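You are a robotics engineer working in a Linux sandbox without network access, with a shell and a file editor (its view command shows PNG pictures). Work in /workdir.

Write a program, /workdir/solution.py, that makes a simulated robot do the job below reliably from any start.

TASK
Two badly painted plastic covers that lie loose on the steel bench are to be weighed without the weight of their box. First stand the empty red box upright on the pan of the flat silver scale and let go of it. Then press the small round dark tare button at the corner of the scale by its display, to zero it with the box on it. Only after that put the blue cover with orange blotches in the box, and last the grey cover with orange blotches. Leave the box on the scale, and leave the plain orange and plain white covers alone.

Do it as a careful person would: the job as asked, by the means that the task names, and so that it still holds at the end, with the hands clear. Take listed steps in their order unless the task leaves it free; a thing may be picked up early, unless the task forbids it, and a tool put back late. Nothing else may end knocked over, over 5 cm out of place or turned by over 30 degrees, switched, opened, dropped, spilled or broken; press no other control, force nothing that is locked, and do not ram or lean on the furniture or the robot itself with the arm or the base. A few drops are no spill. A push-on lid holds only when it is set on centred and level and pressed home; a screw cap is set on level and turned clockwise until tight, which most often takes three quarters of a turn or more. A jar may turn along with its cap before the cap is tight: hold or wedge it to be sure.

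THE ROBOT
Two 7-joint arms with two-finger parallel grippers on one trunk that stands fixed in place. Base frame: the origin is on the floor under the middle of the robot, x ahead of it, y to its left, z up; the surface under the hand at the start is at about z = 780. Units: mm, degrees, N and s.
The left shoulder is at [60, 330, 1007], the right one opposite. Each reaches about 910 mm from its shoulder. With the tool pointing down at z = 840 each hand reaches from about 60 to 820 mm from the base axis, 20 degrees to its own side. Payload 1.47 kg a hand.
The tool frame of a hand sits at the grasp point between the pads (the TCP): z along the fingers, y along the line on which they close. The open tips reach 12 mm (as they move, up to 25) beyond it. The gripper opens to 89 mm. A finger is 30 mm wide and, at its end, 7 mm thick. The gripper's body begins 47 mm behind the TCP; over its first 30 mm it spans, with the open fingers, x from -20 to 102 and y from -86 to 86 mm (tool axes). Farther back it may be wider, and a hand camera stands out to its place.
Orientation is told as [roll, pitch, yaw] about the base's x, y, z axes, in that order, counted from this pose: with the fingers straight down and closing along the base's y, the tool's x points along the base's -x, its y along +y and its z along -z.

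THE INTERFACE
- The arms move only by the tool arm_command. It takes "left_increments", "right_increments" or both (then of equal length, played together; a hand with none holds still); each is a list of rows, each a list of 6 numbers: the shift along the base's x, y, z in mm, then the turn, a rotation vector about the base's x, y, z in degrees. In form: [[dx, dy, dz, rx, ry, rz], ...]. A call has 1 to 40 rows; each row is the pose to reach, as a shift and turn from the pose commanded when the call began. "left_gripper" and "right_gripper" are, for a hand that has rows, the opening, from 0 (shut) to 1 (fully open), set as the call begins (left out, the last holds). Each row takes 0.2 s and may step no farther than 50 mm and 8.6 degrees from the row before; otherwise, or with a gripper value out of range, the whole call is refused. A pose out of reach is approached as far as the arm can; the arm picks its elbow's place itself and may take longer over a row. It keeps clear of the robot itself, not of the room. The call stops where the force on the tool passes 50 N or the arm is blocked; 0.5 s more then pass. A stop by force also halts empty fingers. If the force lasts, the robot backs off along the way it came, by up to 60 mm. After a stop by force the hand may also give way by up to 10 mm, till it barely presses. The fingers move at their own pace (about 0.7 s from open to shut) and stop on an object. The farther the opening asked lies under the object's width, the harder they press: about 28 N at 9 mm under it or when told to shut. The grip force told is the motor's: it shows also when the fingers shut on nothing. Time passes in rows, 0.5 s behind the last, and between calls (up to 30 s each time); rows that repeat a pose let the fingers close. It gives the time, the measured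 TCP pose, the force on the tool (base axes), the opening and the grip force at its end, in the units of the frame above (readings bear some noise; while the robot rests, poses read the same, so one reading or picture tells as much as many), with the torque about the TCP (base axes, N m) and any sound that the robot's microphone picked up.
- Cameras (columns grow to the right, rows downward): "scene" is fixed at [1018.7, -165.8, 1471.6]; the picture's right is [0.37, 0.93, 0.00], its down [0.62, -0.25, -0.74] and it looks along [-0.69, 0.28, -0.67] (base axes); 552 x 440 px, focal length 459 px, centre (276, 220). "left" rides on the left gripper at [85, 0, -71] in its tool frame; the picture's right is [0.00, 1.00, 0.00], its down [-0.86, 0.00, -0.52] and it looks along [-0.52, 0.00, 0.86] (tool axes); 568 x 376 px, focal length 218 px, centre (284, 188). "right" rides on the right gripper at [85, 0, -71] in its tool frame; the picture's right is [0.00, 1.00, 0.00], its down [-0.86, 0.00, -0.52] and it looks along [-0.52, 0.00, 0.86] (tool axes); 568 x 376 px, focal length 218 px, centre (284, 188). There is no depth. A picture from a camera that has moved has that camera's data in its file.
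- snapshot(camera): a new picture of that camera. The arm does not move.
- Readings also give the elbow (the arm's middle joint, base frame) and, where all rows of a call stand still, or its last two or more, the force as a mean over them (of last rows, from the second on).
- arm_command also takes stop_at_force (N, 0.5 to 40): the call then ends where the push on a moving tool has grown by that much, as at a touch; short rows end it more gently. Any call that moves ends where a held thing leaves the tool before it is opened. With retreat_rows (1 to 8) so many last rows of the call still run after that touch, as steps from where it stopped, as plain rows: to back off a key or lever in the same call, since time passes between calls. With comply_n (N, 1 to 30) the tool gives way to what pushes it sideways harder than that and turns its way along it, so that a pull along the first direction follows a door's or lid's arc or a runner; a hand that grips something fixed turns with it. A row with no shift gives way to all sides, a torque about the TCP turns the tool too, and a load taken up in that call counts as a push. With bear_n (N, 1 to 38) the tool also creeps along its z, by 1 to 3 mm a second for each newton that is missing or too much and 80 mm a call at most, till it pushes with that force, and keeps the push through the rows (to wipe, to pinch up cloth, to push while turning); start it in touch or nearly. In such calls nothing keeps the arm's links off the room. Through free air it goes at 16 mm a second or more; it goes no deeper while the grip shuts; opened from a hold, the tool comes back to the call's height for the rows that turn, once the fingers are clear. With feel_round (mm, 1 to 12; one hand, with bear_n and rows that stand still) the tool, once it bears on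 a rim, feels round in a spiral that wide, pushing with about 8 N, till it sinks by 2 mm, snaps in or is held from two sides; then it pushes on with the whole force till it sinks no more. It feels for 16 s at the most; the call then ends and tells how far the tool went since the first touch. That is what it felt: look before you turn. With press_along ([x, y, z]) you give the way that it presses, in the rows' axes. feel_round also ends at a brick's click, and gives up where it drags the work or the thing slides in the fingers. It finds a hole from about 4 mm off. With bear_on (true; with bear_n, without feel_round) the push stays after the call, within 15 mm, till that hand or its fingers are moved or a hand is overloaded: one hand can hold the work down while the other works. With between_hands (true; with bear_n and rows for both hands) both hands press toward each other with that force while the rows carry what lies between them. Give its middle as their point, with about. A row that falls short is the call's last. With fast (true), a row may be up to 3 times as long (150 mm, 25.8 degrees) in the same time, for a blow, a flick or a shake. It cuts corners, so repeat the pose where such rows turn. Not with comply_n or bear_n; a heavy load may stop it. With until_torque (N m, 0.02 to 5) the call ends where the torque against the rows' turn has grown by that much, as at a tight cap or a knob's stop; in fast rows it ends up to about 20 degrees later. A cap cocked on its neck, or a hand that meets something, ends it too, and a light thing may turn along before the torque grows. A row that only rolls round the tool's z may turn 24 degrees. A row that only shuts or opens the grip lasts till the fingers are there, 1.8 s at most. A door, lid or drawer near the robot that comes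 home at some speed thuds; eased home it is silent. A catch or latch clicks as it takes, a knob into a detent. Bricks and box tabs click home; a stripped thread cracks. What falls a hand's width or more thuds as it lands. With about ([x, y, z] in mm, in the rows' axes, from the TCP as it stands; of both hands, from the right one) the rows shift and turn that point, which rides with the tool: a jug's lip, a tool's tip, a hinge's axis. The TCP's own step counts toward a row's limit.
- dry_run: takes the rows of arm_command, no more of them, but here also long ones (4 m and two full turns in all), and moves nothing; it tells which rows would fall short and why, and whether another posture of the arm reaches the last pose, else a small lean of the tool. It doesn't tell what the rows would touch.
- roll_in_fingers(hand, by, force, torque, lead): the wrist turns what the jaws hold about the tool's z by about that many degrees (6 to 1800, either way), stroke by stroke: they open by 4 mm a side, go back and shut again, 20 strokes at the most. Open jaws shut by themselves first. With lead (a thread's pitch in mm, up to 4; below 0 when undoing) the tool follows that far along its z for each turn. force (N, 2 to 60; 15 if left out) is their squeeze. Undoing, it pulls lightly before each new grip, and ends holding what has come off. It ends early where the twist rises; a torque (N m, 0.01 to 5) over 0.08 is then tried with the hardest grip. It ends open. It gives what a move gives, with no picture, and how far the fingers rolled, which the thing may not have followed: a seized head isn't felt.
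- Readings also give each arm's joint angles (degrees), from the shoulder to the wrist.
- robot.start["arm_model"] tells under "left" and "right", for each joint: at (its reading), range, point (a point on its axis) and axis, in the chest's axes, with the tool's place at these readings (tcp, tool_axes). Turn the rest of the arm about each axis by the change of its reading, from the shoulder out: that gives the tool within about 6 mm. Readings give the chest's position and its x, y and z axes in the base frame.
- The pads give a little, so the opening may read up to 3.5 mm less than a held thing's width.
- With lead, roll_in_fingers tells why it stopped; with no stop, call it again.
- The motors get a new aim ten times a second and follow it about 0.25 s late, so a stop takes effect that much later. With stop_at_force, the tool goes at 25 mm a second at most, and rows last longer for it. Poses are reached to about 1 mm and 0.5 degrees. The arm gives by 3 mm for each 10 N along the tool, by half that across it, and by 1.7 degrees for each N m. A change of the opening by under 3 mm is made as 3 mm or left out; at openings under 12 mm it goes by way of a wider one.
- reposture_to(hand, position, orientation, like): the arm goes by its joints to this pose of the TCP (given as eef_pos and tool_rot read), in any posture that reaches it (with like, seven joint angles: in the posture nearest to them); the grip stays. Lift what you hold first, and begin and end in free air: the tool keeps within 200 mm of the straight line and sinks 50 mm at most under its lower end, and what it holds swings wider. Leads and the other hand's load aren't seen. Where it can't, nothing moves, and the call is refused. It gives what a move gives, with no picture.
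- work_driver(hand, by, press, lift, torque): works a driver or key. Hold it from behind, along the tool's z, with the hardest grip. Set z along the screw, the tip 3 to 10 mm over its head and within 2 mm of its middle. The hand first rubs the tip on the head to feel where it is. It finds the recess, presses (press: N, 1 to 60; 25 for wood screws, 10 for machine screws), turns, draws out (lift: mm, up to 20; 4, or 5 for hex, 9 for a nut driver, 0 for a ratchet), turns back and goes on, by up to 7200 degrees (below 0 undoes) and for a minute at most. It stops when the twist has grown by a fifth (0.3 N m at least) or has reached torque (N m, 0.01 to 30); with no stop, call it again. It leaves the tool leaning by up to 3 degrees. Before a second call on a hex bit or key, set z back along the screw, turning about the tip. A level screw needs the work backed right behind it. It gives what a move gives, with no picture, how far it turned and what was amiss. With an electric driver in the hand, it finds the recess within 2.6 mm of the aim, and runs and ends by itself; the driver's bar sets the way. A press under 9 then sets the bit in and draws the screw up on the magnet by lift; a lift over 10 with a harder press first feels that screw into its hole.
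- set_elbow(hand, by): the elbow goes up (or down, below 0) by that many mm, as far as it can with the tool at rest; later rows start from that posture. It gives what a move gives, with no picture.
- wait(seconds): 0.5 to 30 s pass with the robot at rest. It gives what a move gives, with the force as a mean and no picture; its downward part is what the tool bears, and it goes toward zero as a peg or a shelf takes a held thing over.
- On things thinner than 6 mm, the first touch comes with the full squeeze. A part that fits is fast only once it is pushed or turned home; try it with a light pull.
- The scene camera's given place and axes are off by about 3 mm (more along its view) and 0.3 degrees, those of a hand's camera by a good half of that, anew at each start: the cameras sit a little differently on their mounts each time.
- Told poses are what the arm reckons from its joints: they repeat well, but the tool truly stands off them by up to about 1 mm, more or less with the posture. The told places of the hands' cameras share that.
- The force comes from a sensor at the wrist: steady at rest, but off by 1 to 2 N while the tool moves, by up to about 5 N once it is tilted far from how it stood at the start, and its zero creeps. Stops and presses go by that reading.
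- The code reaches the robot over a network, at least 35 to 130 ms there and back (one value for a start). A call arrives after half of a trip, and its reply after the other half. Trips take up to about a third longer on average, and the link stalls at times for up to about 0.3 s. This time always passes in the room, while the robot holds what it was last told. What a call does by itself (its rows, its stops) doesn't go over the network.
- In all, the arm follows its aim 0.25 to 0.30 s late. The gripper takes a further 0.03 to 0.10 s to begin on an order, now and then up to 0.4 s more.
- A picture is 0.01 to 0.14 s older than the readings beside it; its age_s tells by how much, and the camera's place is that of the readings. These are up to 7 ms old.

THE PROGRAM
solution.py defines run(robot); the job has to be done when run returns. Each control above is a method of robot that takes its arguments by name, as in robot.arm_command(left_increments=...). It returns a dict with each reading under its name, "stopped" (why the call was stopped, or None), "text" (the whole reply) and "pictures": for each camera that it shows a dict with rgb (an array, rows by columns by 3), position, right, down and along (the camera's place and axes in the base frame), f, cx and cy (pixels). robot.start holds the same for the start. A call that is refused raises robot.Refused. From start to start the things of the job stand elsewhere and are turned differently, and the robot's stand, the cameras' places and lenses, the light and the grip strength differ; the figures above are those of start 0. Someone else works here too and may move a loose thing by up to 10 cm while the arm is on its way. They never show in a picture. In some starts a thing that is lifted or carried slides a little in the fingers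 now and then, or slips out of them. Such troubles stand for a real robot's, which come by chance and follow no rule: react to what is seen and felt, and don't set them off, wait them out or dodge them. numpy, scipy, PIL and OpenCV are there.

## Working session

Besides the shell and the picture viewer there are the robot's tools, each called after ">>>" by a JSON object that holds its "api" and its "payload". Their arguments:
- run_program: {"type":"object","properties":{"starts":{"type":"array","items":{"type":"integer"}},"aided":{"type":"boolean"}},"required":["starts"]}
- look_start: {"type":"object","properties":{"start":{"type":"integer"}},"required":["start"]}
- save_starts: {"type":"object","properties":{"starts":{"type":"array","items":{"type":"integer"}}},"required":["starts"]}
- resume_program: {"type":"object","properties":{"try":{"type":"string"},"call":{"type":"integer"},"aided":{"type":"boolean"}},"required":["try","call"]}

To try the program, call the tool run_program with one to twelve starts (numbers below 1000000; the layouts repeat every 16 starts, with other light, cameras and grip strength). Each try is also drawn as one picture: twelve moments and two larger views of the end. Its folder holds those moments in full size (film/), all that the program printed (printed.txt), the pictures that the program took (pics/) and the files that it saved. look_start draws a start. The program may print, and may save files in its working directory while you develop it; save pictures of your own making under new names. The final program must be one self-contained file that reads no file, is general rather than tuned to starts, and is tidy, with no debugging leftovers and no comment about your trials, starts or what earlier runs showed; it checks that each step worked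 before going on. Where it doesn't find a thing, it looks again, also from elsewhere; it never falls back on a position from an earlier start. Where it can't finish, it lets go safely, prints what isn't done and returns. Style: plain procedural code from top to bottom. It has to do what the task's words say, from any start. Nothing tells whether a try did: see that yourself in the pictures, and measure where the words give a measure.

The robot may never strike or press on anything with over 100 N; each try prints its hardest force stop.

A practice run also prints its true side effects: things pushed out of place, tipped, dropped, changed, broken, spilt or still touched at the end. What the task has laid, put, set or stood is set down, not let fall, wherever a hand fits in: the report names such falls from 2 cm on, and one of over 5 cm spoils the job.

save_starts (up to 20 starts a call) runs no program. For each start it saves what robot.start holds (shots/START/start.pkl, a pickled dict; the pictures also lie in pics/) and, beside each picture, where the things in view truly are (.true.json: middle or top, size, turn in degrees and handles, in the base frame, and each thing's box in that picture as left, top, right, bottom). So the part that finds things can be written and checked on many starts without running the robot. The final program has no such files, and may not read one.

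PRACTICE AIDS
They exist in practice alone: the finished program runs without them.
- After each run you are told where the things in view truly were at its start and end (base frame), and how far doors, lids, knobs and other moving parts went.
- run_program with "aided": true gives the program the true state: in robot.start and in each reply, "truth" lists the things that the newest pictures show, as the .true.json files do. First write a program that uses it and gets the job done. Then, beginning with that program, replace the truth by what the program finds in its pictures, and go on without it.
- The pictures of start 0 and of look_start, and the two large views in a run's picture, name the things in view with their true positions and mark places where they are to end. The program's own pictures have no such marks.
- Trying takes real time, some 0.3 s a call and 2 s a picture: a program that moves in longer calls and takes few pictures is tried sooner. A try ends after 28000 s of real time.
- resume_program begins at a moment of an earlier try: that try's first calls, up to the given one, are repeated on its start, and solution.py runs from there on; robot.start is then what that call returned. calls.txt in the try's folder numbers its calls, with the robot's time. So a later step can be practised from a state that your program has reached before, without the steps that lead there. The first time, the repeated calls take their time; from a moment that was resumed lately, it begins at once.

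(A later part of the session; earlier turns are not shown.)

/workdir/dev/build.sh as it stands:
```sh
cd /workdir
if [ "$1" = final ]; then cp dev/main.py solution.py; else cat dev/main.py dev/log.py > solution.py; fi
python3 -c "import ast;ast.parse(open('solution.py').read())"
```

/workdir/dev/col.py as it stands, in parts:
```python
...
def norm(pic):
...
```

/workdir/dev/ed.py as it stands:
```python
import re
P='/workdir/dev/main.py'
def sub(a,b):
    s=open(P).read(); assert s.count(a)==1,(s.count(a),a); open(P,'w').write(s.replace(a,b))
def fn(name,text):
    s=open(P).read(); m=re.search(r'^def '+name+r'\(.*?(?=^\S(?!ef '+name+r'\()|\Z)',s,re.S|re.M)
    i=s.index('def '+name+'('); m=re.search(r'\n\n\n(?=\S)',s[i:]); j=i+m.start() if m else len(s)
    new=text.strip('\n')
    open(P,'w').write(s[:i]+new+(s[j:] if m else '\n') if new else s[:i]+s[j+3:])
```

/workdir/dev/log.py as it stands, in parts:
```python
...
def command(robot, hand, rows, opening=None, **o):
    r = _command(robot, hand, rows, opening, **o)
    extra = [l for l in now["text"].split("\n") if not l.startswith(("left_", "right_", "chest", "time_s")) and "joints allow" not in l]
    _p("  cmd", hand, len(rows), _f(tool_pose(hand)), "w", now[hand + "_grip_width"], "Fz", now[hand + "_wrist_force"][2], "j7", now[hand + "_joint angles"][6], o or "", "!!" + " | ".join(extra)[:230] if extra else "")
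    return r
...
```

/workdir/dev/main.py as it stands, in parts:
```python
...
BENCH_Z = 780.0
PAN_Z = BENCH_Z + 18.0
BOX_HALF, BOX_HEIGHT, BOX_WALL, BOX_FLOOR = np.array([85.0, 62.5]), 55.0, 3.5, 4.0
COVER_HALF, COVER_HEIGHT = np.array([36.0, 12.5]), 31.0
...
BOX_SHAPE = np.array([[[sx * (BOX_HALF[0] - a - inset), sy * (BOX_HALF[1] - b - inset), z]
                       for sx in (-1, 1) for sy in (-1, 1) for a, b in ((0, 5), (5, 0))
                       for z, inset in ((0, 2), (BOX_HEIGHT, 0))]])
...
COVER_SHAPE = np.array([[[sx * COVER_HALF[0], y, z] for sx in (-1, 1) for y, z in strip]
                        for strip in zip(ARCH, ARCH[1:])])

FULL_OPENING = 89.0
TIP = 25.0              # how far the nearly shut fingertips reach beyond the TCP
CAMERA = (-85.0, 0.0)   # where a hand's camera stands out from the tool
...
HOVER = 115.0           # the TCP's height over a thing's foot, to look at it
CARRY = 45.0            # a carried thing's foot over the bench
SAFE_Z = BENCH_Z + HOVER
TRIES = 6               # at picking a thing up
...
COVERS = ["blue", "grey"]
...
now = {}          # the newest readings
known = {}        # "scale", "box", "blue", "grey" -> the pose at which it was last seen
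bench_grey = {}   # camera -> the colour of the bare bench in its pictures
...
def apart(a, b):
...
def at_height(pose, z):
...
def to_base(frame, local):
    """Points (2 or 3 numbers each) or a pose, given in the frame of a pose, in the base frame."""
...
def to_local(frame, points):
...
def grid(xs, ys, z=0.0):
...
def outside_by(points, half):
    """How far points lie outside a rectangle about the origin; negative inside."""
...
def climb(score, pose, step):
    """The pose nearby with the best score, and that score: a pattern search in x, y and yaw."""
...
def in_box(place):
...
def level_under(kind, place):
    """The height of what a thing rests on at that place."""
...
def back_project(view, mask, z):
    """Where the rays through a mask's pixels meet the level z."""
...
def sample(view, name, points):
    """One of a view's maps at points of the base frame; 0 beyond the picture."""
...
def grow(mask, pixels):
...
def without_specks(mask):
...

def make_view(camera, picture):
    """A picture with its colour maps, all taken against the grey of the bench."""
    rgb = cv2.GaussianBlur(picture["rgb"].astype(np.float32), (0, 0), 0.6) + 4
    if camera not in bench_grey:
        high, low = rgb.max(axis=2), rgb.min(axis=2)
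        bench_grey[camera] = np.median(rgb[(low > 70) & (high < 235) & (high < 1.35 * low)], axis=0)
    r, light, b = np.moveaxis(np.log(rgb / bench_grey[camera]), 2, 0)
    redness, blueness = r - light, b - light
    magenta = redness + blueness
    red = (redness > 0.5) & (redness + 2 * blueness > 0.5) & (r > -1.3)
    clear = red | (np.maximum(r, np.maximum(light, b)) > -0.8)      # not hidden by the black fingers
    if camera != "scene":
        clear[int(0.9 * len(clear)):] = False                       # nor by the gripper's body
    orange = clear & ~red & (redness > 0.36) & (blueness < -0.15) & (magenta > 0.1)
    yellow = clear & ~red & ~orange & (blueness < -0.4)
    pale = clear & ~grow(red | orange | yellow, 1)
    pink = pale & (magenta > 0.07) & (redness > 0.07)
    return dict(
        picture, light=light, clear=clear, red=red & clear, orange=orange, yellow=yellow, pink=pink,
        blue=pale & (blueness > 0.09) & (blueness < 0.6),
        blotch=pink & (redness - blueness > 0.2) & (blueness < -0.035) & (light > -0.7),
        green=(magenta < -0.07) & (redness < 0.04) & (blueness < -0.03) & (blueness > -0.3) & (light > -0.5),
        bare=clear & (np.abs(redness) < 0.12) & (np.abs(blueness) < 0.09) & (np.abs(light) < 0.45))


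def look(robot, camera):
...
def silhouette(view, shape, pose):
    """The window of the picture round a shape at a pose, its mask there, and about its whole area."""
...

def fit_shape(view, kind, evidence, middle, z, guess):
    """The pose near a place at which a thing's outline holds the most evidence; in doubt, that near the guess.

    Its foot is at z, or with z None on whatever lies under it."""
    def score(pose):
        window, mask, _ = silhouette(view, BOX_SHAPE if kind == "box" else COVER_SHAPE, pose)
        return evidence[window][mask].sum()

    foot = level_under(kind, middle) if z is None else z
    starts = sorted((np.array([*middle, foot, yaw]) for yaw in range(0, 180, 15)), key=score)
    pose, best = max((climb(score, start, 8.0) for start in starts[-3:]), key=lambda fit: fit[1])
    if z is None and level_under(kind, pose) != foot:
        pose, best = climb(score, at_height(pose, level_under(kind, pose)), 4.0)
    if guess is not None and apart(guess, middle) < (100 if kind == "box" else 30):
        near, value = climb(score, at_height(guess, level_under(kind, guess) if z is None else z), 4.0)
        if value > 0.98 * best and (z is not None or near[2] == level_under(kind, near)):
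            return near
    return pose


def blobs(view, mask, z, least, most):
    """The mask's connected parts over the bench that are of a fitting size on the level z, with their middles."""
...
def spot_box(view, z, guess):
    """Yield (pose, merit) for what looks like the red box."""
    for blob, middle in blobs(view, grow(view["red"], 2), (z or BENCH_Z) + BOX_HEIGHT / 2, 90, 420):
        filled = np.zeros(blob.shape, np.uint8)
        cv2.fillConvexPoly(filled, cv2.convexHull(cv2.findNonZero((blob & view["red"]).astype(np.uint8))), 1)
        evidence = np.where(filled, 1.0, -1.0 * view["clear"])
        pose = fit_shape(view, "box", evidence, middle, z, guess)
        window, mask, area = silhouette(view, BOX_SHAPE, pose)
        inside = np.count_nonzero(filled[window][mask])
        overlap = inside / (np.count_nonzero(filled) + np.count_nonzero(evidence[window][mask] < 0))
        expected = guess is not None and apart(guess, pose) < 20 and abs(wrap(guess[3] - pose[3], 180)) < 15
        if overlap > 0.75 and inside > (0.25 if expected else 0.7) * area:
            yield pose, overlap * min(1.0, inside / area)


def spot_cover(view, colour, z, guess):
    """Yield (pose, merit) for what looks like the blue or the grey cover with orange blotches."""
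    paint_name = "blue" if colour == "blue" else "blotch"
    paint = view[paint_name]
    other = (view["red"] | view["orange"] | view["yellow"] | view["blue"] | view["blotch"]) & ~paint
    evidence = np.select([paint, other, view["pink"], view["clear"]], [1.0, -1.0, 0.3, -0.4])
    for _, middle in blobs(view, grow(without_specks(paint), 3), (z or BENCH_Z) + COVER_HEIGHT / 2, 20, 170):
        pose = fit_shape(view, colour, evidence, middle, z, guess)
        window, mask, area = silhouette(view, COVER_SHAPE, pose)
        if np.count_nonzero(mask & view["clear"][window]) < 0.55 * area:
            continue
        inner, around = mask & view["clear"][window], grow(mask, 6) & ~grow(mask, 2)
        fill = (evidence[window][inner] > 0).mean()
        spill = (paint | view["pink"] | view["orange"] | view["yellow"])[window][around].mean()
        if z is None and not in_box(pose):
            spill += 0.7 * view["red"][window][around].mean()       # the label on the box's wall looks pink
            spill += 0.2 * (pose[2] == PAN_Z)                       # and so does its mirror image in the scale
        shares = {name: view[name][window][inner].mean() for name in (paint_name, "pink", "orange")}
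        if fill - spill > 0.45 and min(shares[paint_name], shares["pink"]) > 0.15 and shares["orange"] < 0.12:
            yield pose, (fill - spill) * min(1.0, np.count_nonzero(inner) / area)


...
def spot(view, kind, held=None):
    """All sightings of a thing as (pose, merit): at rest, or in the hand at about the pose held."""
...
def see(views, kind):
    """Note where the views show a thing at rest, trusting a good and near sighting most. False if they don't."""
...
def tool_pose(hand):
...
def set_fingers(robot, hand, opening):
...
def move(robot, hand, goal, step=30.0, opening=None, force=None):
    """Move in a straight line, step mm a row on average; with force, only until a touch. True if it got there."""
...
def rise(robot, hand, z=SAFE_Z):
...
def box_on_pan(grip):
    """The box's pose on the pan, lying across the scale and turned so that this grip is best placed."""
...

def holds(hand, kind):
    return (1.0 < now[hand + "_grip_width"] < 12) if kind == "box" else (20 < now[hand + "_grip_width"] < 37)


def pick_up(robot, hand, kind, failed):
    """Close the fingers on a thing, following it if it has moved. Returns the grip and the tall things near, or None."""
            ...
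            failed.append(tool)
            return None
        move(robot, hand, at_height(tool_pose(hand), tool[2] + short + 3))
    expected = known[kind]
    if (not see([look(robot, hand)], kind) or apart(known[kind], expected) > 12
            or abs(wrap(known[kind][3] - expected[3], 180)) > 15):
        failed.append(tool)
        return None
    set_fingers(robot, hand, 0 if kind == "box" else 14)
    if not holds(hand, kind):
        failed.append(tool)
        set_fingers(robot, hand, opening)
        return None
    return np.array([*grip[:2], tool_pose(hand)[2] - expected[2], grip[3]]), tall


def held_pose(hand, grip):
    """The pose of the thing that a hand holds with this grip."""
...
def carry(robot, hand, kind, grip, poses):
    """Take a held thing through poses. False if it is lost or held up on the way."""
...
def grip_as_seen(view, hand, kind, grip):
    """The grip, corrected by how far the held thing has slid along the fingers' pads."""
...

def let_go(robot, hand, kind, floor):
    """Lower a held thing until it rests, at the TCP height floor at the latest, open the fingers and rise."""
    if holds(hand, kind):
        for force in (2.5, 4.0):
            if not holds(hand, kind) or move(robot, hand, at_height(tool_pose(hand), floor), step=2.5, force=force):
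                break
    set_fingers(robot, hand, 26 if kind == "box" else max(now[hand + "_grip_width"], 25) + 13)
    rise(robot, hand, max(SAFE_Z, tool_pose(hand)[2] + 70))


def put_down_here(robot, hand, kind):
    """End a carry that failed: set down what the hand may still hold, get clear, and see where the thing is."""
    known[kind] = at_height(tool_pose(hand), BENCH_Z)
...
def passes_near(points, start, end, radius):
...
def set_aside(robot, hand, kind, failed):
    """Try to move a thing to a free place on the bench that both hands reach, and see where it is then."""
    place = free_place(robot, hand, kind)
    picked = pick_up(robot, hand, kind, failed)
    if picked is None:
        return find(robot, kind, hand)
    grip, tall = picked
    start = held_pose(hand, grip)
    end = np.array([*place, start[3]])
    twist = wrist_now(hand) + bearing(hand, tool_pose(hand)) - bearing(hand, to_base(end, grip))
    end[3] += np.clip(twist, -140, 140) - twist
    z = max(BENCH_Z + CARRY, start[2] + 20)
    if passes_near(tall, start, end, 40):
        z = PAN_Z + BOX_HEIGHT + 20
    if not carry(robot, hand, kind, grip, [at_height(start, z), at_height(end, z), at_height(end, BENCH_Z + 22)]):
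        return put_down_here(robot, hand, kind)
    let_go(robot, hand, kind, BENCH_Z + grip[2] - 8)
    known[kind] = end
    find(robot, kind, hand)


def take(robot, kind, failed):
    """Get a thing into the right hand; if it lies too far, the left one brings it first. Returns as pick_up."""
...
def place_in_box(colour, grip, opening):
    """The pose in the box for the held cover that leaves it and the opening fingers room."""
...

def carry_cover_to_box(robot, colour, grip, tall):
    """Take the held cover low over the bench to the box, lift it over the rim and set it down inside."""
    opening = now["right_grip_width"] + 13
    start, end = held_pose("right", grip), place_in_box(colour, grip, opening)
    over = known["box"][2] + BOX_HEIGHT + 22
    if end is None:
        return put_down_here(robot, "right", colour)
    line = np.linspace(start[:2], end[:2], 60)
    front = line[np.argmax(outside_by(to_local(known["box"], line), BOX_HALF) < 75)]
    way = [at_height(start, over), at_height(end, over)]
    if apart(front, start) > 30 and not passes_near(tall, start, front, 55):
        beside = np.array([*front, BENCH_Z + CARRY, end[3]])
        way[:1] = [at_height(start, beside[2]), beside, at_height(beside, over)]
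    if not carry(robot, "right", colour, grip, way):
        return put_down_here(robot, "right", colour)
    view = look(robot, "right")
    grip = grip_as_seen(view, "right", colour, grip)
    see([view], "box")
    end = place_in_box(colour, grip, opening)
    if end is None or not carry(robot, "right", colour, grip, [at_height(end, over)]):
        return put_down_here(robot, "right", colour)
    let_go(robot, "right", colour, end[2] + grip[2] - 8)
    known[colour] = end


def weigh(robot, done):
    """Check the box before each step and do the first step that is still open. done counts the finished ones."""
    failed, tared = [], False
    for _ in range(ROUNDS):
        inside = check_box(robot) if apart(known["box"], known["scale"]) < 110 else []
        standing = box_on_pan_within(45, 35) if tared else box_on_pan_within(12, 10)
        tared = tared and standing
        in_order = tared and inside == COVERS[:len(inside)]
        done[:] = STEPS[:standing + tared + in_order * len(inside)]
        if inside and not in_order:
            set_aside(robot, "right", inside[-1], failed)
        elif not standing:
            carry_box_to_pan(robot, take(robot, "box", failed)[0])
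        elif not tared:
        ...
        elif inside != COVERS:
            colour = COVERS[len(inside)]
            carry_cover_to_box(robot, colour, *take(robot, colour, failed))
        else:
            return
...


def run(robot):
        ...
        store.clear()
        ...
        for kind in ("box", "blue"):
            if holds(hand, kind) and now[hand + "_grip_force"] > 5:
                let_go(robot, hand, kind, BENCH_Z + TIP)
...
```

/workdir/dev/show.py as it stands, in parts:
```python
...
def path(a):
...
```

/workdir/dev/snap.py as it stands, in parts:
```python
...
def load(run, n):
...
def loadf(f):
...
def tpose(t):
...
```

View /workdir/view/a.png

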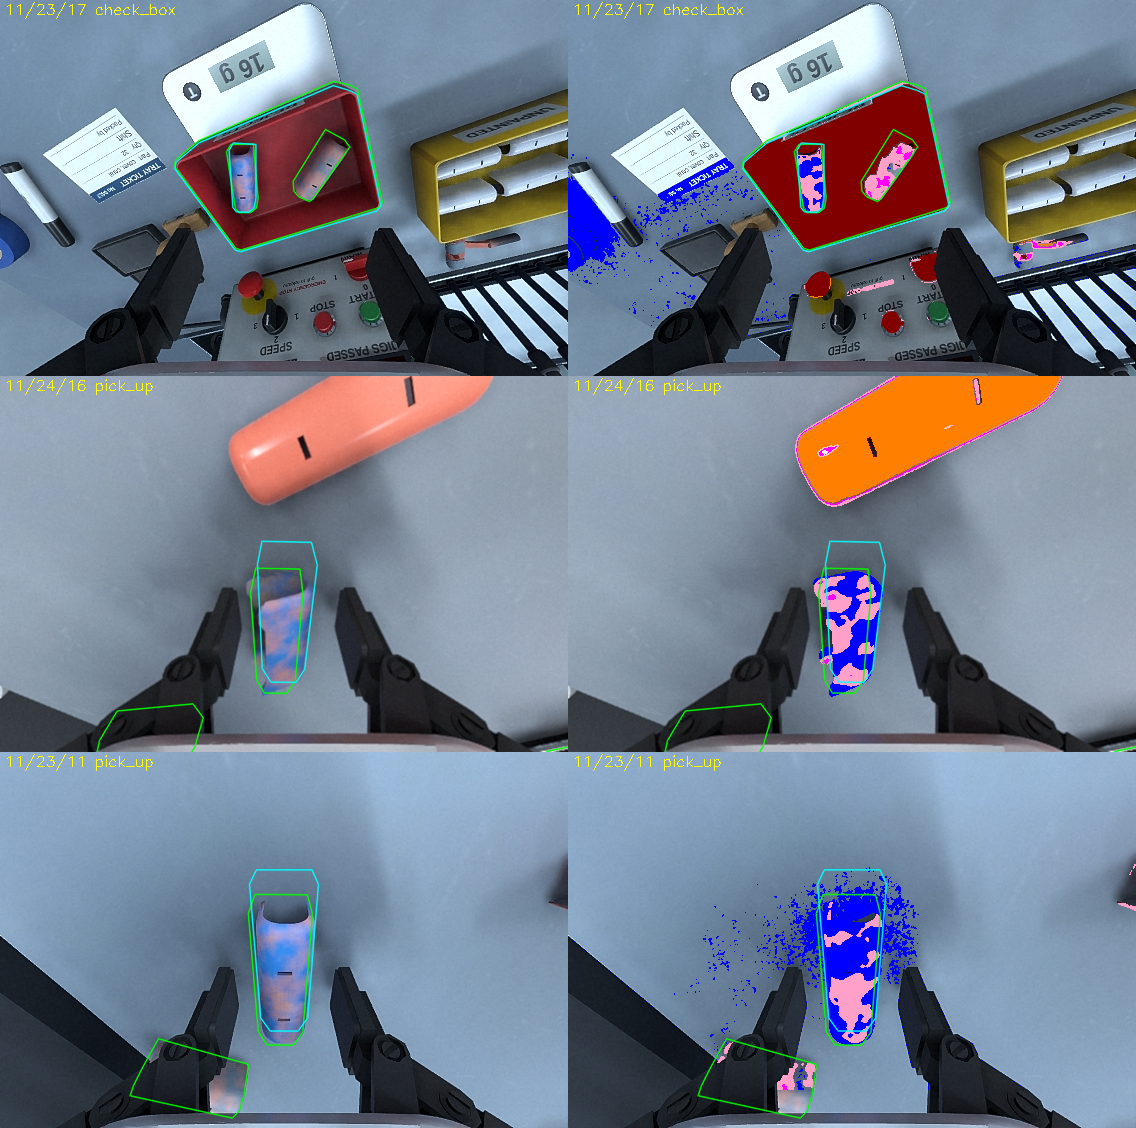

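View /workdir/view/s.png

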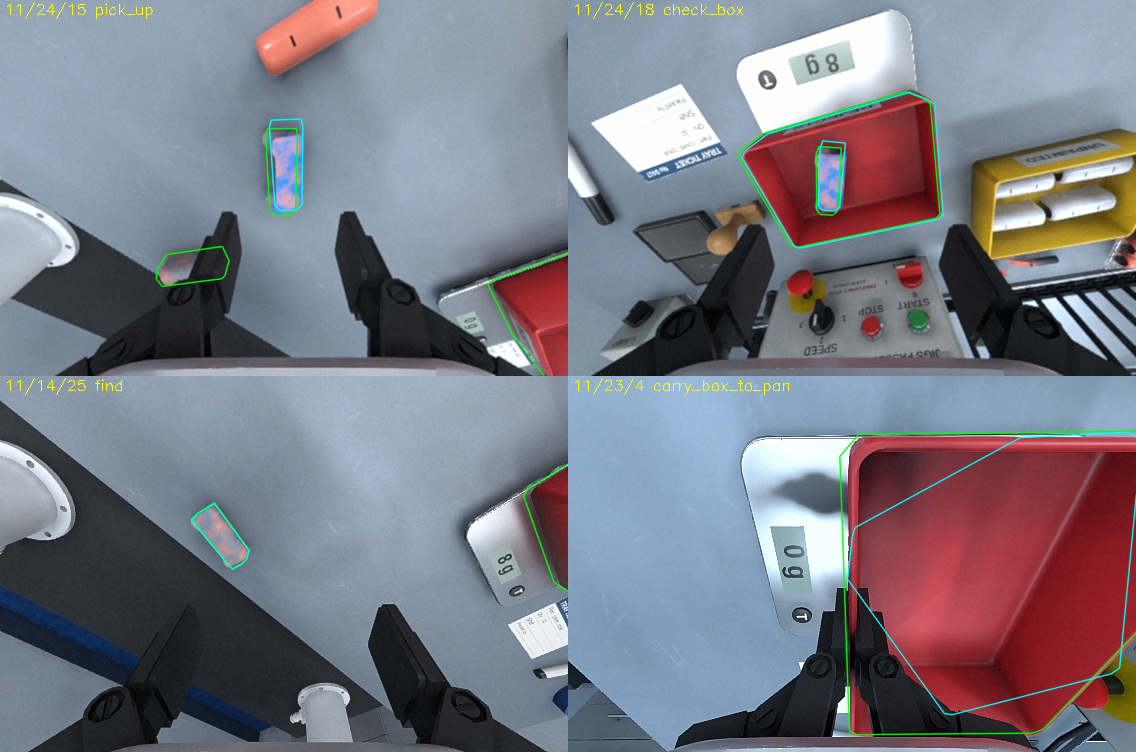

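```bash
cd /workdir; cat > /tmp/c.py <<'E'
import sys; sys.path.insert(0,'/workdir/dev')
from snap import *
print('run start grey | bench (red,blu) at light -0.5,-0.25,0,0.2 | grey cover warm p10,50,90 blu50 | blue cover blu p50,90 | display magenta,red,blu,light')
for dd in sorted(glob.glob('/workdir/runs/01[01]_start*')):
    fs=sorted(glob.glob(dd+'/snap_*pick_up_right.pkl'))
    def maps(f):
        d,v=loadf(f); rgb=cv2.GaussianBlur(v['rgb'].astype(np.float32),(0,0),.6)+4
        r,l,b=np.moveaxis(np.log(rgb/M.bench_grey['right']),2,0); return d,v,r-l,b-l,l
    d,v,red,blu,l=maps(fs[-1]); top=np.zeros_like(l,bool); top[:200,200:]=1
    o=''
    for c in (-.5,-.25,0,.2):
        m=top&(np.abs(l-c)<.07)&(np.abs(red)<.2)&(np.abs(blu)<.2)
        o+=f' {np.median(red[m])*100:3.0f},{np.median(blu[m])*100:3.0f}' if m.sum()>100 else '       -'
    d,v,red,blu,l=maps(sorted(glob.glob(dd+'/snap_*check_box_right.pkl'))[-1]); oo=[]
    for t in sorted([t for t in d['truth'] if t['name']=='scrapped cover'],key=lambda t:t['centre'][1]):
        w,m,_=M.silhouette(v,M.COVER_SHAPE,tpose(t)); m=~M.grow(~m,3)&~M.grow(v['red'],2)[w]
        oo.append((np.round(np.percentile(red[w][m],[10,50,90])*100).astype(int),np.round(np.percentile(blu[w][m],[10,50,90])*100).astype(int)))
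    p=M.to_base(M.known['scale'],M.DISPLAY+M.grid(np.linspace(-9,9,8),np.linspace(-26,26,20)))
    v.update(r_=red,b_=blu); dr,db,dl=[np.median(M.sample(v,k,p)) for k in ('r_','b_','light')]
    print(dd[-7:].lstrip('_start'),np.round(M.bench_grey['right']).astype(int),'|',o,'| G',*oo[1],'| B',*oo[0],'|',f'{dr*100:.0f} {db*100:.0f} {dl*100:.0f}')
E
python3 /tmp/c.py
```

```text
run start grey | bench (red,blu) at light -0.5,-0.25,0,0.2 | grey cover warm p10,50,90 blu50 | blue cover blu p50,90 | display magenta,red,blu,light
1 [161 171 183] |   -1,  2  -1,  1   0, -0  -1, -1 | G [12 29 40] [-10  -4   1] | B [-33  16  29] [ 7 19 33] | 3 -9 20
10 [154 156 164] |   -2,  1  -2,  1  -1, -0       - | G [ 9 25 37] [-10  -3   3] | B [-28  12  29] [ 8 20 34] | 2 -9 20
11 [138 147 161] |   -2,  2  -3,  1  -1,  0       - | G [14 32 42] [-10  -4   1] | B [-32  14  30] [ 9 21 36] | 2 -9 19
12 [137 148 160] |   -2,  2  -2,  2  -0, -0       - | G [12 30 39] [-10  -4   1] | B [-36  15  29] [ 7 20 35] | 2 -8 27
6 [152 162 176] |   -1,  2  -2,  1  -1,  0  -0,  1 | G [14 32 42] [-10  -4   1] | B [-29  16  29] [ 7 19 33] | 3 -9 19
7 [151 157 161] |   -0,  1  -1,  0  -1, -1  -1, -2 | G [12 29 41] [-11  -5   2] | B [-30  13  30] [ 7 19 33] | 2 -9 18
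8 [137 151 164] |   -2,  2  -2,  1  -1, -0       - | G [13 29 40] [-10  -4   2] | B [-32  15  31] [ 8 20 36] | 3 -8 21
9 [149 162 180] |   -2,  1  -2,  1  -2, -0  -1, -1 | G [13 30 42] [-10  -4   2] | B [-32  14  30] [ 7 20 36] | 3 -8 17
14 [150 163 180] |   -2,  2  -2,  2  -0, -0  -1, -0 | G [ 6 20 28] [-7 -3  1] | B [-23  19  30] [ 6 19 32] | -0 -10 10
15 [152 164 177] |   -2,  3  -2,  2  -1, -0  -1, -0 | G [14 31 42] [-10  -4   2] | B [-34  15  28] [ 7 19 33] | -0 -10 17
16 [160 168 174] |   -4,  3  -3,  1  -1,  0       - | G [10 24 38] [-8 -1  8] | B [-34  15  29] [ 6 19 33] | -2 -11 -2
17 [136 152 169] |   -1,  2  -2,  2   0, -0  -1, -0 | G [13 30 40] [-10  -4   2] | B [-29  16  29] [ 6 19 32] | -0 -11 19
18 [141 153 166] |   -1,  1  -1,  1  -1,  0  -0, -0 | G [12 29 40] [-11  -5   2] | B [-32  15  29] [ 7 19 33] | 0 -11 18
19 [138 152 172] |   -1,  2  -2,  2  -1, -0  -1, -0 | G [10 25 37] [-10  -3   5] | B [-30  14  30] [ 7 18 33] | -1 -11 31
20 [161 179 199] |   -1,  2  -2,  1  -0, -0       - | G [ 9 26 37] [-10  -3   5] | B [-35  14  29] [ 7 19 33] | 0 -11 0
21 [158 165 173] |   -2,  2  -2,  1  -1, -0  -1, -1 | G [11 25 38] [-9 -2  4] | B [-28  13  29] [ 8 20 34] | -0 -11 14
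22 [159 165 176] |   -1,  1  -1, -0  -0,  0       - | G [15 32 44] [-11  -5   2] | B [-36  16  30] [ 6 19 34] | 1 -10 5
23 [143 162 179] |   -4,  4  -7,  7  -6,  6  -6,  5 | G [ 8 27 38] [-4  1  8] | B [-30   8  25] [14 26 39] | -6 -4 10
24 [146 161 177] |   -2,  2  -2,  1  -1,  0  -0, -0 | G [15 31 40] [-10  -4   2] | B [-41   8  29] [ 7 22 34] | -1 -11 12
25 [135 148 164] |   -1,  2  -2,  1  -2,  0  -1,  0 | G [15 32 43] [-10  -4   3] | B [-31  13  29] [ 7 19 34] | -0 -11 14
```

```bash
cd /workdir; cat > /tmp/e.py <<'E'
import sys; sys.path.insert(0,'dev')
from ed import *
sub('''    if camera not in bench_grey:
        high, low = rgb.max(axis=2), rgb.min(axis=2)
        bench_grey[camera] = np.median(rgb[(low > 70) & (high < 235) & (high < 1.35 * low)], axis=0)
''','''    if camera not in bench_grey:
        bench_grey[camera] = commonest_grey(picture, rgb)
''')
sub('''def make_view(camera, picture):''','''def commonest_grey(picture, rgb):
    """The colour of the bare bench: the commonest pale tint among the pixels that show the work area."""
    high, low = rgb.max(axis=2), rgb.min(axis=2)
    pale = (low > 60) & (high < 250) & (high < 1.9 * low)
    on_bench = outside_by(back_project(picture, pale, BENCH_Z) - [480, 0], np.array([220, 600])) < 0
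    colours = rgb[pale][on_bench] if on_bench.sum() > 2000 else rgb[pale]
    tints = np.log(colours[:, [0, 2]] / colours[:, [1]])
    tint = np.median(tints, axis=0)
    for width in (0.1, 0.06, 0.04):
        near = np.linalg.norm(tints - tint, axis=1) < width
        tint = np.median(tints[near], axis=0)
    return np.median(colours[near, 1]) * np.exp([tint[0], 0, tint[1]])


def make_view(camera, picture):''')
E
python3 /tmp/e.py; cat > dev/evs.py <<'E'
"""start pictures of shots/: bench grey check and sightings vs truth"""
import sys; sys.path.insert(0,'/workdir/dev')
from snap import *
import json,os
from multiprocessing import Pool
def ev(s):
    d=pickle.load(open(f'/workdir/shots/{s}/start.pkl','rb')); M.known.clear(); M.bench_grey.clear(); o=[]
    T=[t for f in glob.glob(f'/workdir/shots/{s}/**/*.true.json',recursive=True) for t in (lambda j:j if isinstance(j,list) else j.get('things',j))(json.load(open(f)))]
    views=[M.make_view(c,p) for c,p in d['pictures'].items()]
    for (c,p),v in zip(d['pictures'].items(),views):
        rgb=cv2.GaussianBlur(p['rgb'].astype(np.float32),(0,0),.6)+4
        r,l,b=np.moveaxis(np.log(rgb/M.bench_grey[c]),2,0); v2=dict(v,r=r-l,b=b-l,one=np.ones_like(l))
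        P=M.grid(np.arange(320,440,5.),np.arange(-400,420,5.),780); ok=(M.sample(v2,'one',P)>.99)&(M.sample(v2,'light',P)>-.4)
        if ok.sum()>200:
            e=np.array([np.median(M.sample(v2,k,P)[ok]) for k in ('r','b','light')])
            if np.abs(e[:2]).max()>.025 or abs(e[2])>.25: o.append(f'{c} grey off {np.round(e,2)}')
    for k in M.NAMES:
        nm={"box": "red reject box", "scale": "parts scale pan"}.get(k, "scrapped cover"); c=[tpose(t) for t in T if t['name']==nm]
        if not M.see(views,k): o.append('no '+k); continue
        if k in('blue','grey') and c: c=[(max if k=='blue' else min)(c,key=lambda t:t[0])]
        e=min([M.apart(t,M.known[k]) for t in c],default=999)
        if e>15: o.append(f'{k} err {e:.0f}')
    return s,o
if __name__=='__main__':
    S=sorted(int(x) for x in os.listdir('/workdir/shots') if x.isdigit())
    print(len(S),[(s,o) for s,o in Pool(2).map(ev,S) if o])
E
time python3 dev/evs.py
```

```text
56 [(29, ['grey err 22']), (50, ['blue err 16'])]
real	0m29.184s
user	0m55.626s
sys	0m0.843s
```

```bash
cd /workdir; cat > /tmp/e.py <<'E'
import sys; sys.path.insert(0,'dev')
from ed import *
sub('''
FULL_OPENING = 89.0''','''LYING_COVER_SHAPE = np.array([[[sx * COVER_HALF[0], sy * y, z] for sx in (-1, 1) for sy in (-1, 1)
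                               for y, z in ((12, 1), (15, 12), (11, 25))]])

FULL_OPENING = 89.0''')
fn('fit_shape','''def support(view, shape, evidence):
    """The function that tells how much evidence a shape's outline holds at a pose."""
    def score(pose):
        window, mask, _ = silhouette(view, shape, pose)
        return evidence[window][mask].sum()
    return score


def fit_pose(kind, score, middle, z, guess):
    """A thing's pose near a place with the best score; in doubt, that near the guess.

    Its foot is at z, or with z None on whatever lies under it."""
    foot = level_under(kind, middle) if z is None else z
    starts = sorted((np.array([*middle, foot, yaw]) for yaw in range(0, 180, 15)), key=score)
    pose, best = max((climb(score, start, 8.0) for start in starts[-3:]), key=lambda fit: fit[1])
    if z is None and level_under(kind, pose) != foot:
        pose, best = climb(score, at_height(pose, level_under(kind, pose)), 4.0)
    if guess is not None and apart(guess, middle) < (100 if kind == "box" else 30):
        near, value = climb(score, at_height(guess, level_under(kind, guess) if z is None else z), 4.0)
        if value > 0.98 * best and (z is not None or near[2] == level_under(kind, near)):
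            return near
    return pose
''')
sub('''pose = fit_shape(view, "box", evidence, middle, z, guess)''','''pose = fit_pose("box", support(view, BOX_SHAPE, evidence), middle, z, guess)''')
sub('''        pose = fit_shape(view, colour, evidence, middle, z, guess)
        window, mask, area = silhouette(view, COVER_SHAPE, pose)
''','''        pose, shape = fit_pose(colour, standing, middle, z, guess), COVER_SHAPE
        on_its_side, value = climb(lying, pose, 4.0)
        if value > LYK * standing(pose):
            pose, shape = on_its_side, LYING_COVER_SHAPE
        window, mask, area = silhouette(view, shape, pose)
''')
sub('''    for _, middle in blobs(view, grow(without_specks(paint), 3)''','''    standing, lying = support(view, COVER_SHAPE, evidence), support(view, LYING_COVER_SHAPE, evidence)
    for _, middle in blobs(view, grow(without_specks(paint), 3)''')
sub('''FULL_OPENING = 89.0''','''LYK = 1.0
FULL_OPENING = 89.0''')
E
python3 /tmp/e.py; cat > /tmp/l.py <<'E'
import sys; sys.path.insert(0,'/workdir/dev')
from snap import *
from multiprocessing import Pool
def ev(f):
    d,v=loadf(f); out=[]
    if 'start23' in f: return out
    for K in (9,1.06,1.03,1.0,0.97):
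        M.LYK=K
        for k in ('blue','grey'):
            h=M.spot(v,k); T=[t for t in d['truth'] if t['name']=='scrapped cover']
            if h and T:
                p=max(h,key=lambda x:x[1])[0]; t=min(T,key=lambda t:M.apart(tpose(t),p))
                if M.apart(tpose(t),p)<40: out.append((K,t['tilt']>45,M.apart(tpose(t),p)))
    return out
fs=[f for s in (14,24,15,16,17,21) for f in sorted(glob.glob(f'/workdir/runs/011_start{s}/snap_*right.pkl')) if 'carry' not in f and 'tare' not in f and 'scale' not in f]
R=np.array(sum(Pool(2).map(ev,fs),[]))
for K in (9,1.06,1.03,1.0,0.97):
    for ly in (0,1):
        e=R[(R[:,0]==K)&(R[:,1]==ly),2]; print(K,ly,len(e),np.round(np.percentile(e,[50,90,100]),1),end=' | ')
    print()
E
python3 /tmp/l.py; for s in 14 24 16; do python3 dev/lg.py 11 $s | grep -A2 "let_go right box" | head -2; done; python3 dev/lg.py 11 24 15 31
```

```text
9 0 62 [2.9 5.1 9.1] | 9 1 9 [ 6.6 11.7 19.2] | 
1.06 0 63 [ 3.   6.  25.6] | 1.06 1 9 [3.9 7.2 7.2] | 
1.03 0 63 [ 3.   6.1 25.6] | 1.03 1 9 [3.9 7.2 7.2] | 
1.0 0 64 [ 3.1  7.5 25.6] | 1.0 1 9 [3.1 3.9 4.1] | 
0.97 0 65 [ 3.8  9.7 25.6] | 0.97 1 9 [3.1 3.9 4.1] | 
26 > let_go right box 837.3
29 R 14 [519 -140 852 -89] w 2.8 Fz 0.2 F2.5 !!touch r11
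30 > let_go right box 837.5
32 R 15 [518 -141 861 -89] w 3.0 Fz 0.2 F2.5 !!touch r7
29 > let_go right box 838.6
33 R 14 [515 -88 846 -90] w 2.9 Fz -0.1 F2.5 !!touch r13
15 R 1 [414 102 884 176] w 40.3 Fz 0.1
18 R 14 [416 101 827 176] w 40.3 Fz 0.2 F4
look3 18 see box [411 41 780 -4] err 2.8 0.0
20 R 4 [415 101 828 176] w 3.0 Fz 0.0
20 < pick_up [[0 61 48 180] []]
22 R 3 [415 102 872 176] w 3.0 Fz -1.5
23 R 1 [416 101 873 176] w 3.0 Fz -1.1
27 R 18 [428 -67 872 -90] w 3.0 Fz -1.0
29 R 7 [518 -137 872 -90] w 3.0 Fz -1.0
look4 29 see scale [580 -138 798 1] err 2.6 1.0
29 < grip_as_seen [-2 61 48 180]
30 R 1 [519 -141 873 -89] w 3.0 Fz -1.3
30 > let_go right box 837.5
```

```bash
cd /workdir; cat > /tmp/e.py <<'E'
import sys; sys.path.insert(0,'dev')
from ed import *
sub('LYK = 1.0\n','')
sub('value > LYK * standing(pose)','value > 1.05 * standing(pose)')
sub('''CARRY = 45.0            # a carried thing's foot over the bench
''','''CARRY = 45.0            # a carried cover's foot over the bench
CLEARANCE = 30.0        # under a carried thing, enough also if it slides down in the fingers
''')
fn('holds','''def holds(hand, kind):
    least, most = (1.0, 12.0) if kind == "box" else (COVER_GRIP + 1, 37.0)
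    return least < now[hand + "_grip_width"] < most and now[hand + "_grip_force"] > 6
''')
sub('''FULL_OPENING = 89.0
''','''FULL_OPENING = 89.0
COVER_GRIP = 20.5       # the opening that holds a cover lightly
''')
sub('''set_fingers(robot, hand, 0 if kind == "box" else 14)''','''set_fingers(robot, hand, 0 if kind == "box" else COVER_GRIP)''')
sub('''    z = max(BENCH_Z + CARRY, start[2] + 20)
    if passes_near(tall, start, end, 40):
        z = PAN_Z + BOX_HEIGHT + 20
    if not carry(robot, hand, kind, grip, [at_height(start, z), at_height(end, z), at_height(end, BENCH_Z + 22)]):
        return put_down_here(robot, hand, kind)
''','''    z = PAN_Z + CLEARANCE + BOX_HEIGHT * passes_near(tall, start, end, 40)
    if not carry(robot, hand, kind, grip, [at_height(start, z), at_height(end, z), at_height(end, BENCH_Z + CLEARANCE)]):
        return put_down_here(robot, hand, kind)
''')
sub('''    z = max(BENCH_Z + CARRY, start[2] + 20)
    end = box_on_pan(grip)''','''    z = PAN_Z + CLEARANCE + 5
    end = box_on_pan(grip)''')
fn('carry_cover_to_box','''def carry_cover_to_box(robot, colour, grip, tall):
    """Take the held cover low over the bench to the box, lift it over the rim and set it down inside.

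    False if it doesn't get there in the fingers."""
    opening = now["right_grip_width"] + 13
    start, end = held_pose("right", grip), place_in_box(colour, grip, opening)
    over = known["box"][2] + BOX_HEIGHT + CLEARANCE
    if end is None:
        return False
    line = np.linspace(start[:2], end[:2], 60)
    front = line[np.argmax(outside_by(to_local(known["box"], line), BOX_HALF) < 75)]
    way = [at_height(start, over), at_height(end, over)]
    if apart(front, start) > 30 and not passes_near(tall, start, front, 55):
        beside = np.array([*front, PAN_Z + CLEARANCE, end[3]])
        way[:1] = [at_height(start, beside[2]), beside, at_height(beside, over)]
    if not carry(robot, "right", colour, grip, way):
        return False
    view = look(robot, "right")
    grip = grip_as_seen(view, "right", colour, grip)
    see([view], "box")
    end = place_in_box(colour, grip, opening)
    if end is None or not carry(robot, "right", colour, grip, [at_height(end, over)]):
        return False
    known[colour] = end
    return let_go(robot, "right", colour, end[2] + grip[2] - 8)


def put_cover_in_box(robot, colour, failed):
    """One try at it. A cover that slips out and falls into the box is taken up again and set down."""
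    picked = take(robot, colour, failed)
    for _ in range(3):
        if picked is None or carry_cover_to_box(robot, colour, *picked):
            return
        put_down_here(robot, "right", colour)
        picked = pick_up(robot, "right", colour, failed) if in_box(known[colour]) else None
    if picked is not None:
        put_down_here(robot, "right", colour)
''')
sub('''            colour = COVERS[len(inside)]
            carry_cover_to_box(robot, colour, *take(robot, colour, failed))
''','''            put_cover_in_box(robot, COVERS[len(inside)], failed)
''')
fn('let_go','''def let_go(robot, hand, kind, floor):
    """Lower a held thing until it rests, at the TCP height floor at the latest, open the fingers and rise.

    False if it slipped out before that."""
    for force in (2.5, 4.0):
        if not holds(hand, kind) or move(robot, hand, at_height(tool_pose(hand), floor), step=2.5, force=force):
            break
    set_down = holds(hand, kind)
    set_fingers(robot, hand, 26 if kind == "box" else max(now[hand + "_grip_width"], 25) + 13)
    rise(robot, hand, max(SAFE_Z, tool_pose(hand)[2] + 70))
    return set_down
''')
sub('''CARRY = 45.0            # a carried cover's foot over the bench
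''','')
sub('''            if holds(hand, kind) and now[hand + "_grip_force"] > 5:''','''            if holds(hand, kind):''')
E
python3 /tmp/e.py; grep -n "CARRY" dev/main.py; sed -i 's/"Fz", now/"gf", now[hand + "_grip_force"], "Fz", now/' dev/log.py; sh dev/build.sh
```

```text
(no output)
```

>>> {"api": "run_program", "payload": {"starts": [14,24,23], "aided": true}}

```text
start 14: the program ran to its end; ended at 153 s after 87 calls; force stops 0; side effects: none; picture: runs/012_start14/film.png
truly, at the start (base frame, mm): red reject box middle [521.0, 155.0, 807.0], turned 81.0 degrees; parts scale pan top [578.0, -140.0, 798.0], turned -90.0 degrees; parts scale tare button middle [474.0, -195.0, 799.0], slid to -0.0 (shut 0.0, open 2.0); scrapped cover middle [402.0, 224.0, 795.0], turned 105.0 degrees; scrapped cover middle [305.0, 88.0, 795.0], turned -132.0 degrees; parts scale middle [560.0, -140.0, 789.0], turned -90.0 degrees; loose bench cover middle [485.0, 280.0, 795.0], turned -10.0 degrees; tray ticket middle [500.0, -350.0, 780.0], turned -86.0 degrees; rubber stamp middle [620.0, -310.0, 819.0], turned -90.0 degrees; loose bench cover middle [480.0, 400.0, 795.0], turned -65.0 degrees; loose bench cover middle [555.0, 330.0, 795.0], turned -85.0 degrees; zero button middle [759.0, -219.0, 952.0], slid to -0.0 (shut 0.0, open 5.0); stop button middle [760.0, -161.0, 891.0], slid to -0.0 (shut 0.0, open 5.0); start button middle [760.0, -104.0, 891.0], slid to -0.0 (shut 0.0, open 5.0)
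truly, at the end (base frame, mm): red reject box middle [580.0, -142.0, 825.0], turned 91.0 degrees; parts scale pan top [578.0, -140.0, 798.0], turned -90.0 degrees; parts scale tare button middle [474.0, -195.0, 799.0], slid to -0.0 (shut 0.0, open 2.0); scrapped cover middle [579.0, -153.0, 815.0], turned 161.0 degrees; scrapped cover middle [593.0, -103.0, 817.0], turned -49.0 degrees; tray ticket middle [500.0, -350.0, 780.0], turned -86.0 degrees; marker pen middle [520.0, -480.0, 789.0], turned -20.0 degrees; loose bench cover middle [485.0, 520.0, 795.0], turned -96.0 degrees; loose bench cover middle [480.0, 400.0, 795.0], turned -65.0 degrees; masking tape middle [520.0, -610.0, 792.0], turned -90.0 degrees; rubber stamp middle [620.0, -310.0, 819.0], turned -90.0 degrees; loose bench cover middle [560.0, 550.0, 795.0], turned -82.0 degrees; ink pad middle [675.0, -418.0, 788.0], turned -90.0 degrees; loose bench cover middle [565.0, 440.0, 795.0], turned -104.0 degrees; parts scale middle [560.0, -140.0, 789.0], turned -90.0 degrees; loose bench cover middle [485.0, 280.0, 795.0], turned -10.0 degrees
truly, parts that move: parts scale tare button slides from 0 (shut) to 2 (open) mm: -0 at the start, -0 to 1.5 on the way, -0 at the end; zero button slides from 0 (shut) to 5 (open) mm: -0 at the start, -0 to -0 on the way, -0 at the end; stop button slides from 0 (shut) to 5 (open) mm: -0 at the start, -0 to -0 on the way, -0 at the end; start button slides from 0 (shut) to 5 (open) mm: -0 at the start, -0 to -0 on the way, -0 at the end; speed dial turns from -90 (shut) to 90 (open) degrees: 0 at the start, 0 to 0 on the way, 0 at the end; emergency stop slides from 0 (shut) to 8 (open) mm: 0 at the start, 0 to 0 on the way, 0 at the end; main switch turns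 from 0 (shut) to 90 (open) degrees: 90 at the start, 90 to 90 on the way, 90 at the end
Done: the box stands on the tared scale with both covers in it.

start 24: the program ran to its end; ended at 164 s after 87 calls; force stops 0; side effects: none; picture: runs/012_start24/film.png
truly, at the start (base frame, mm): red reject box middle [409.0, 43.0, 807.0], turned 176.0 degrees; parts scale pan top [578.0, -140.0, 798.0], turned -90.0 degrees; parts scale tare button middle [474.0, -195.0, 799.0], slid to -0.0 (shut 0.0, open 2.0); scrapped cover middle [456.0, 218.0, 795.0], turned -161.0 degrees; scrapped cover middle [251.0, 175.0, 795.0], turned 154.0 degrees; loose bench cover middle [485.0, 280.0, 795.0], turned -10.0 degrees; loose bench cover middle [480.0, 400.0, 795.0], turned -65.0 degrees; loose bench cover middle [555.0, 330.0, 795.0], turned -85.0 degrees; parts scale middle [560.0, -140.0, 789.0], turned -90.0 degrees; loose bench cover middle [565.0, 440.0, 795.0], turned -104.0 degrees; unpainted cover middle [655.0, 130.0, 799.0], turned -92.0 degrees; loose bench cover middle [485.0, 520.0, 795.0], turned -96.0 degrees; tray ticket middle [500.0, -350.0, 780.0], turned -86.0 degrees; zero button middle [759.0, -219.0, 952.0], slid to -0.0 (shut 0.0, open 5.0); unpainted cover middle [657.0, 50.0, 799.0], turned -92.0 degrees; rubber stamp middle [620.0, -310.0, 819.0], turned -90.0 degrees
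truly, at the end (base frame, mm): red reject box middle [580.0, -141.0, 825.0], turned -89.0 degrees; parts scale pan top [578.0, -140.0, 798.0], turned -90.0 degrees; parts scale tare button middle [474.0, -195.0, 799.0], slid to -0.0 (shut 0.0, open 2.0); scrapped cover middle [579.0, -159.0, 814.0], turned -19.0 degrees; scrapped cover middle [595.0, -107.0, 817.0], turned 160.0 degrees; tray ticket middle [500.0, -350.0, 780.0], turned -86.0 degrees; marker pen middle [520.0, -480.0, 789.0], turned -20.0 degrees; loose bench cover middle [485.0, 520.0, 795.0], turned -96.0 degrees; loose bench cover middle [480.0, 400.0, 795.0], turned -65.0 degrees; masking tape middle [520.0, -610.0, 792.0], turned -90.0 degrees; rubber stamp middle [620.0, -310.0, 819.0], turned -90.0 degrees; loose bench cover middle [560.0, 550.0, 795.0], turned -82.0 degrees; ink pad middle [675.0, -418.0, 788.0], turned -90.0 degrees; loose bench cover middle [565.0, 440.0, 795.0], turned -104.0 degrees; parts scale middle [560.0, -140.0, 789.0], turned -90.0 degrees; loose bench cover middle [485.0, 280.0, 795.0], turned -10.0 degrees
truly, parts that move: parts scale tare button slides from 0 (shut) to 2 (open) mm: -0 at the start, -0 to 2 on the way, -0 at the end; zero button slides from 0 (shut) to 5 (open) mm: -0 at the start, -0 to -0 on the way, -0 at the end; start button slides from 0 (shut) to 5 (open) mm: -0 at the start, -0 to -0 on the way, -0 at the end; stop button slides from 0 (shut) to 5 (open) mm: -0 at the start, -0 to -0 on the way, -0 at the end; speed dial turns from -90 (shut) to 90 (open) degrees: 0 at the start, 0 to 0 on the way, 0 at the end; emergency stop slides from 0 (shut) to 8 (open) mm: 0 at the start, 0 to 0 on the way, 0 at the end; main switch turns from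 0 (shut) to 90 (open) degrees: 90 at the start, 90 to 90 on the way, 90 at the end
Done: the box stands on the tared scale with both covers in it.

start 23: the program ran to its end; ended at 133 s after 75 calls; force stops 0; side effects: none; picture: runs/012_start23/film.png
truly, at the start (base frame, mm): red reject box middle [596.0, 26.0, 807.0], turned -122.0 degrees; parts scale pan top [678.0, -190.0, 798.0], turned -90.0 degrees; parts scale tare button middle [574.0, -245.0, 799.0], slid to -0.0 (shut 0.0, open 2.0); scrapped cover middle [419.0, 237.0, 795.0], turned -111.0 degrees; scrapped cover middle [322.0, 164.0, 795.0], turned 132.0 degrees; loose bench cover middle [585.0, 230.0, 795.0], turned -10.0 degrees; loose bench cover middle [580.0, 350.0, 795.0], turned -65.0 degrees; loose bench cover middle [655.0, 280.0, 795.0], turned -85.0 degrees; loose bench cover middle [665.0, 390.0, 795.0], turned -104.0 degrees; unpainted cover middle [755.0, 80.0, 799.0], turned -92.0 degrees; loose bench cover middle [585.0, 470.0, 795.0], turned -96.0 degrees
truly, at the end (base frame, mm): red reject box middle [679.0, -188.0, 825.0], turned -89.0 degrees; parts scale pan top [678.0, -190.0, 798.0], turned -90.0 degrees; parts scale tare button middle [574.0, -245.0, 799.0], slid to -0.0 (shut 0.0, open 2.0); scrapped cover middle [683.0, -212.0, 817.0], turned -19.0 degrees; scrapped cover middle [687.0, -151.0, 817.0], turned 115.0 degrees; tray ticket middle [600.0, -400.0, 780.0], turned -86.0 degrees; marker pen middle [620.0, -530.0, 789.0], turned -20.0 degrees; loose bench cover middle [585.0, 470.0, 795.0], turned -96.0 degrees
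truly, parts that move: parts scale tare button slides from 0 (shut) to 2 (open) mm: -0 at the start, -0 to 1.9 on the way, -0 at the end; stop button slides from 0 (shut) to 5 (open) mm: -0 at the start, -0 to -0 on the way, -0 at the end; zero button slides from 0 (shut) to 5 (open) mm: -0 at the start, -0 to -0 on the way, -0 at the end; speed dial turns from -90 (shut) to 90 (open) degrees: 0 at the start, 0 to 0 on the way, 0 at the end; start button slides from 0 (shut) to 5 (open) mm: -0 at the start, -0 to -0 on the way, -0 at the end; emergency stop slides from 0 (shut) to 8 (open) mm: 0 at the start, 0 to 0 on the way, 0 at the end; main switch turns from 0 (shut) to 90 (open) degrees: 90 at the start, 90 to 90 on the way, 90 at the end
Done: the box stands on the tared scale with both covers in it.
```

```bash
cd /workdir; python3 dev/sm.py 12; for s in 14 24; do python3 dev/tr.py 12 $s; done; python3 dev/lg.py 12 24 68 82
```

```text
012_start14 | 75:"stopped in row 13 (right hand): the held thing left the tool; the commanded pose is now the measured one", 75:put_down_here right blue, 79:tilt scr 112, 81:tilt scr 112, 83:tilt scr 112, 89:tilt scr 112, 96:tilt scr 110, 111:tilt scr 112, 117:tilt scr 112, 122:tilt scr 112, 134:tilt scr 112, 149:tilt scr 112
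012_start23 | 
012_start24 | 80:"stopped in row 13 (right hand): the held thing left the tool; the commanded pose is now the measured one", 80:put_down_here right blue, 84:tilt scr 90, 88:tilt scr 90, 92:tilt scr 90, 97:tilt scr 90, 108:tilt scr 91, 123:tilt scr 90, 128:tilt scr 90, 133:tilt scr 90, 145:tilt scr 90, 160:tilt scr 90
001_look_at_scale_right 7 red 521 155 807 81 0; scr 402 224 795 105 0; scr 305 88 795 -132 0;
002_pick_up_right 11 red 487 107 807 81 0;
005_carry_box_to_pan_right 26 red 581 -140 860 90 0;
006_check_box_right 38 red 580 -142 825 91 0;
013_find_right 79 scr 504 31 793 147 112;
018_carry_cover_to_box_right 96 scr 580 -154 896 160 110;
019_check_box_right 111 scr 579 -153 815 161 112;
022_carry_cover_to_box_right 134 scr 596 -103 897 -49 1;
023_check_box_right 149 scr 593 -103 817 -49 0;
001_look_at_scale_right 7 red 409 43 807 176 0; scr 456 218 795 -161 0; scr 251 175 795 154 0;
004_carry_box_to_pan_right 31 red 578 -138 852 -90 1;
005_check_box_right 43 red 580 -141 825 -89 0;
012_find_right 84 scr 458 149 792 -83 90;
017_carry_cover_to_box_right 108 scr 582 -161 895 -20 91;
018_check_box_right 123 scr 579 -159 814 -19 90;
021_carry_cover_to_box_right 145 scr 598 -108 898 160 2;
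022_check_box_right 160 scr 595 -107 817 160 0;
69 R 1 [460 217 883 -162] w 54.0 gf 0.0 Fz -0.1
73 R 19 [460 217 810 -162] w 54.0 gf 0.0 Fz 0.0 F4
look11 73 see blue [461 218 780 18] err 4.7 -0.5
76 R 4 [460 217 810 -161] w 24.4 gf 16.5 Fz 0.0
76 < pick_up [[0 0 30 180] 'arr(96 2)']
77 R 3 [459 216 858 -161] w 24.4 gf 16.5 Fz -0.2
80 R 26 [490 123 858 -94] w 20.0 gf 0.0 Fz 0.0  !!stopped in row 13 (right hand): the held thing left the tool; the commanded pose is now the measured one
80 > put_down_here right blue
```

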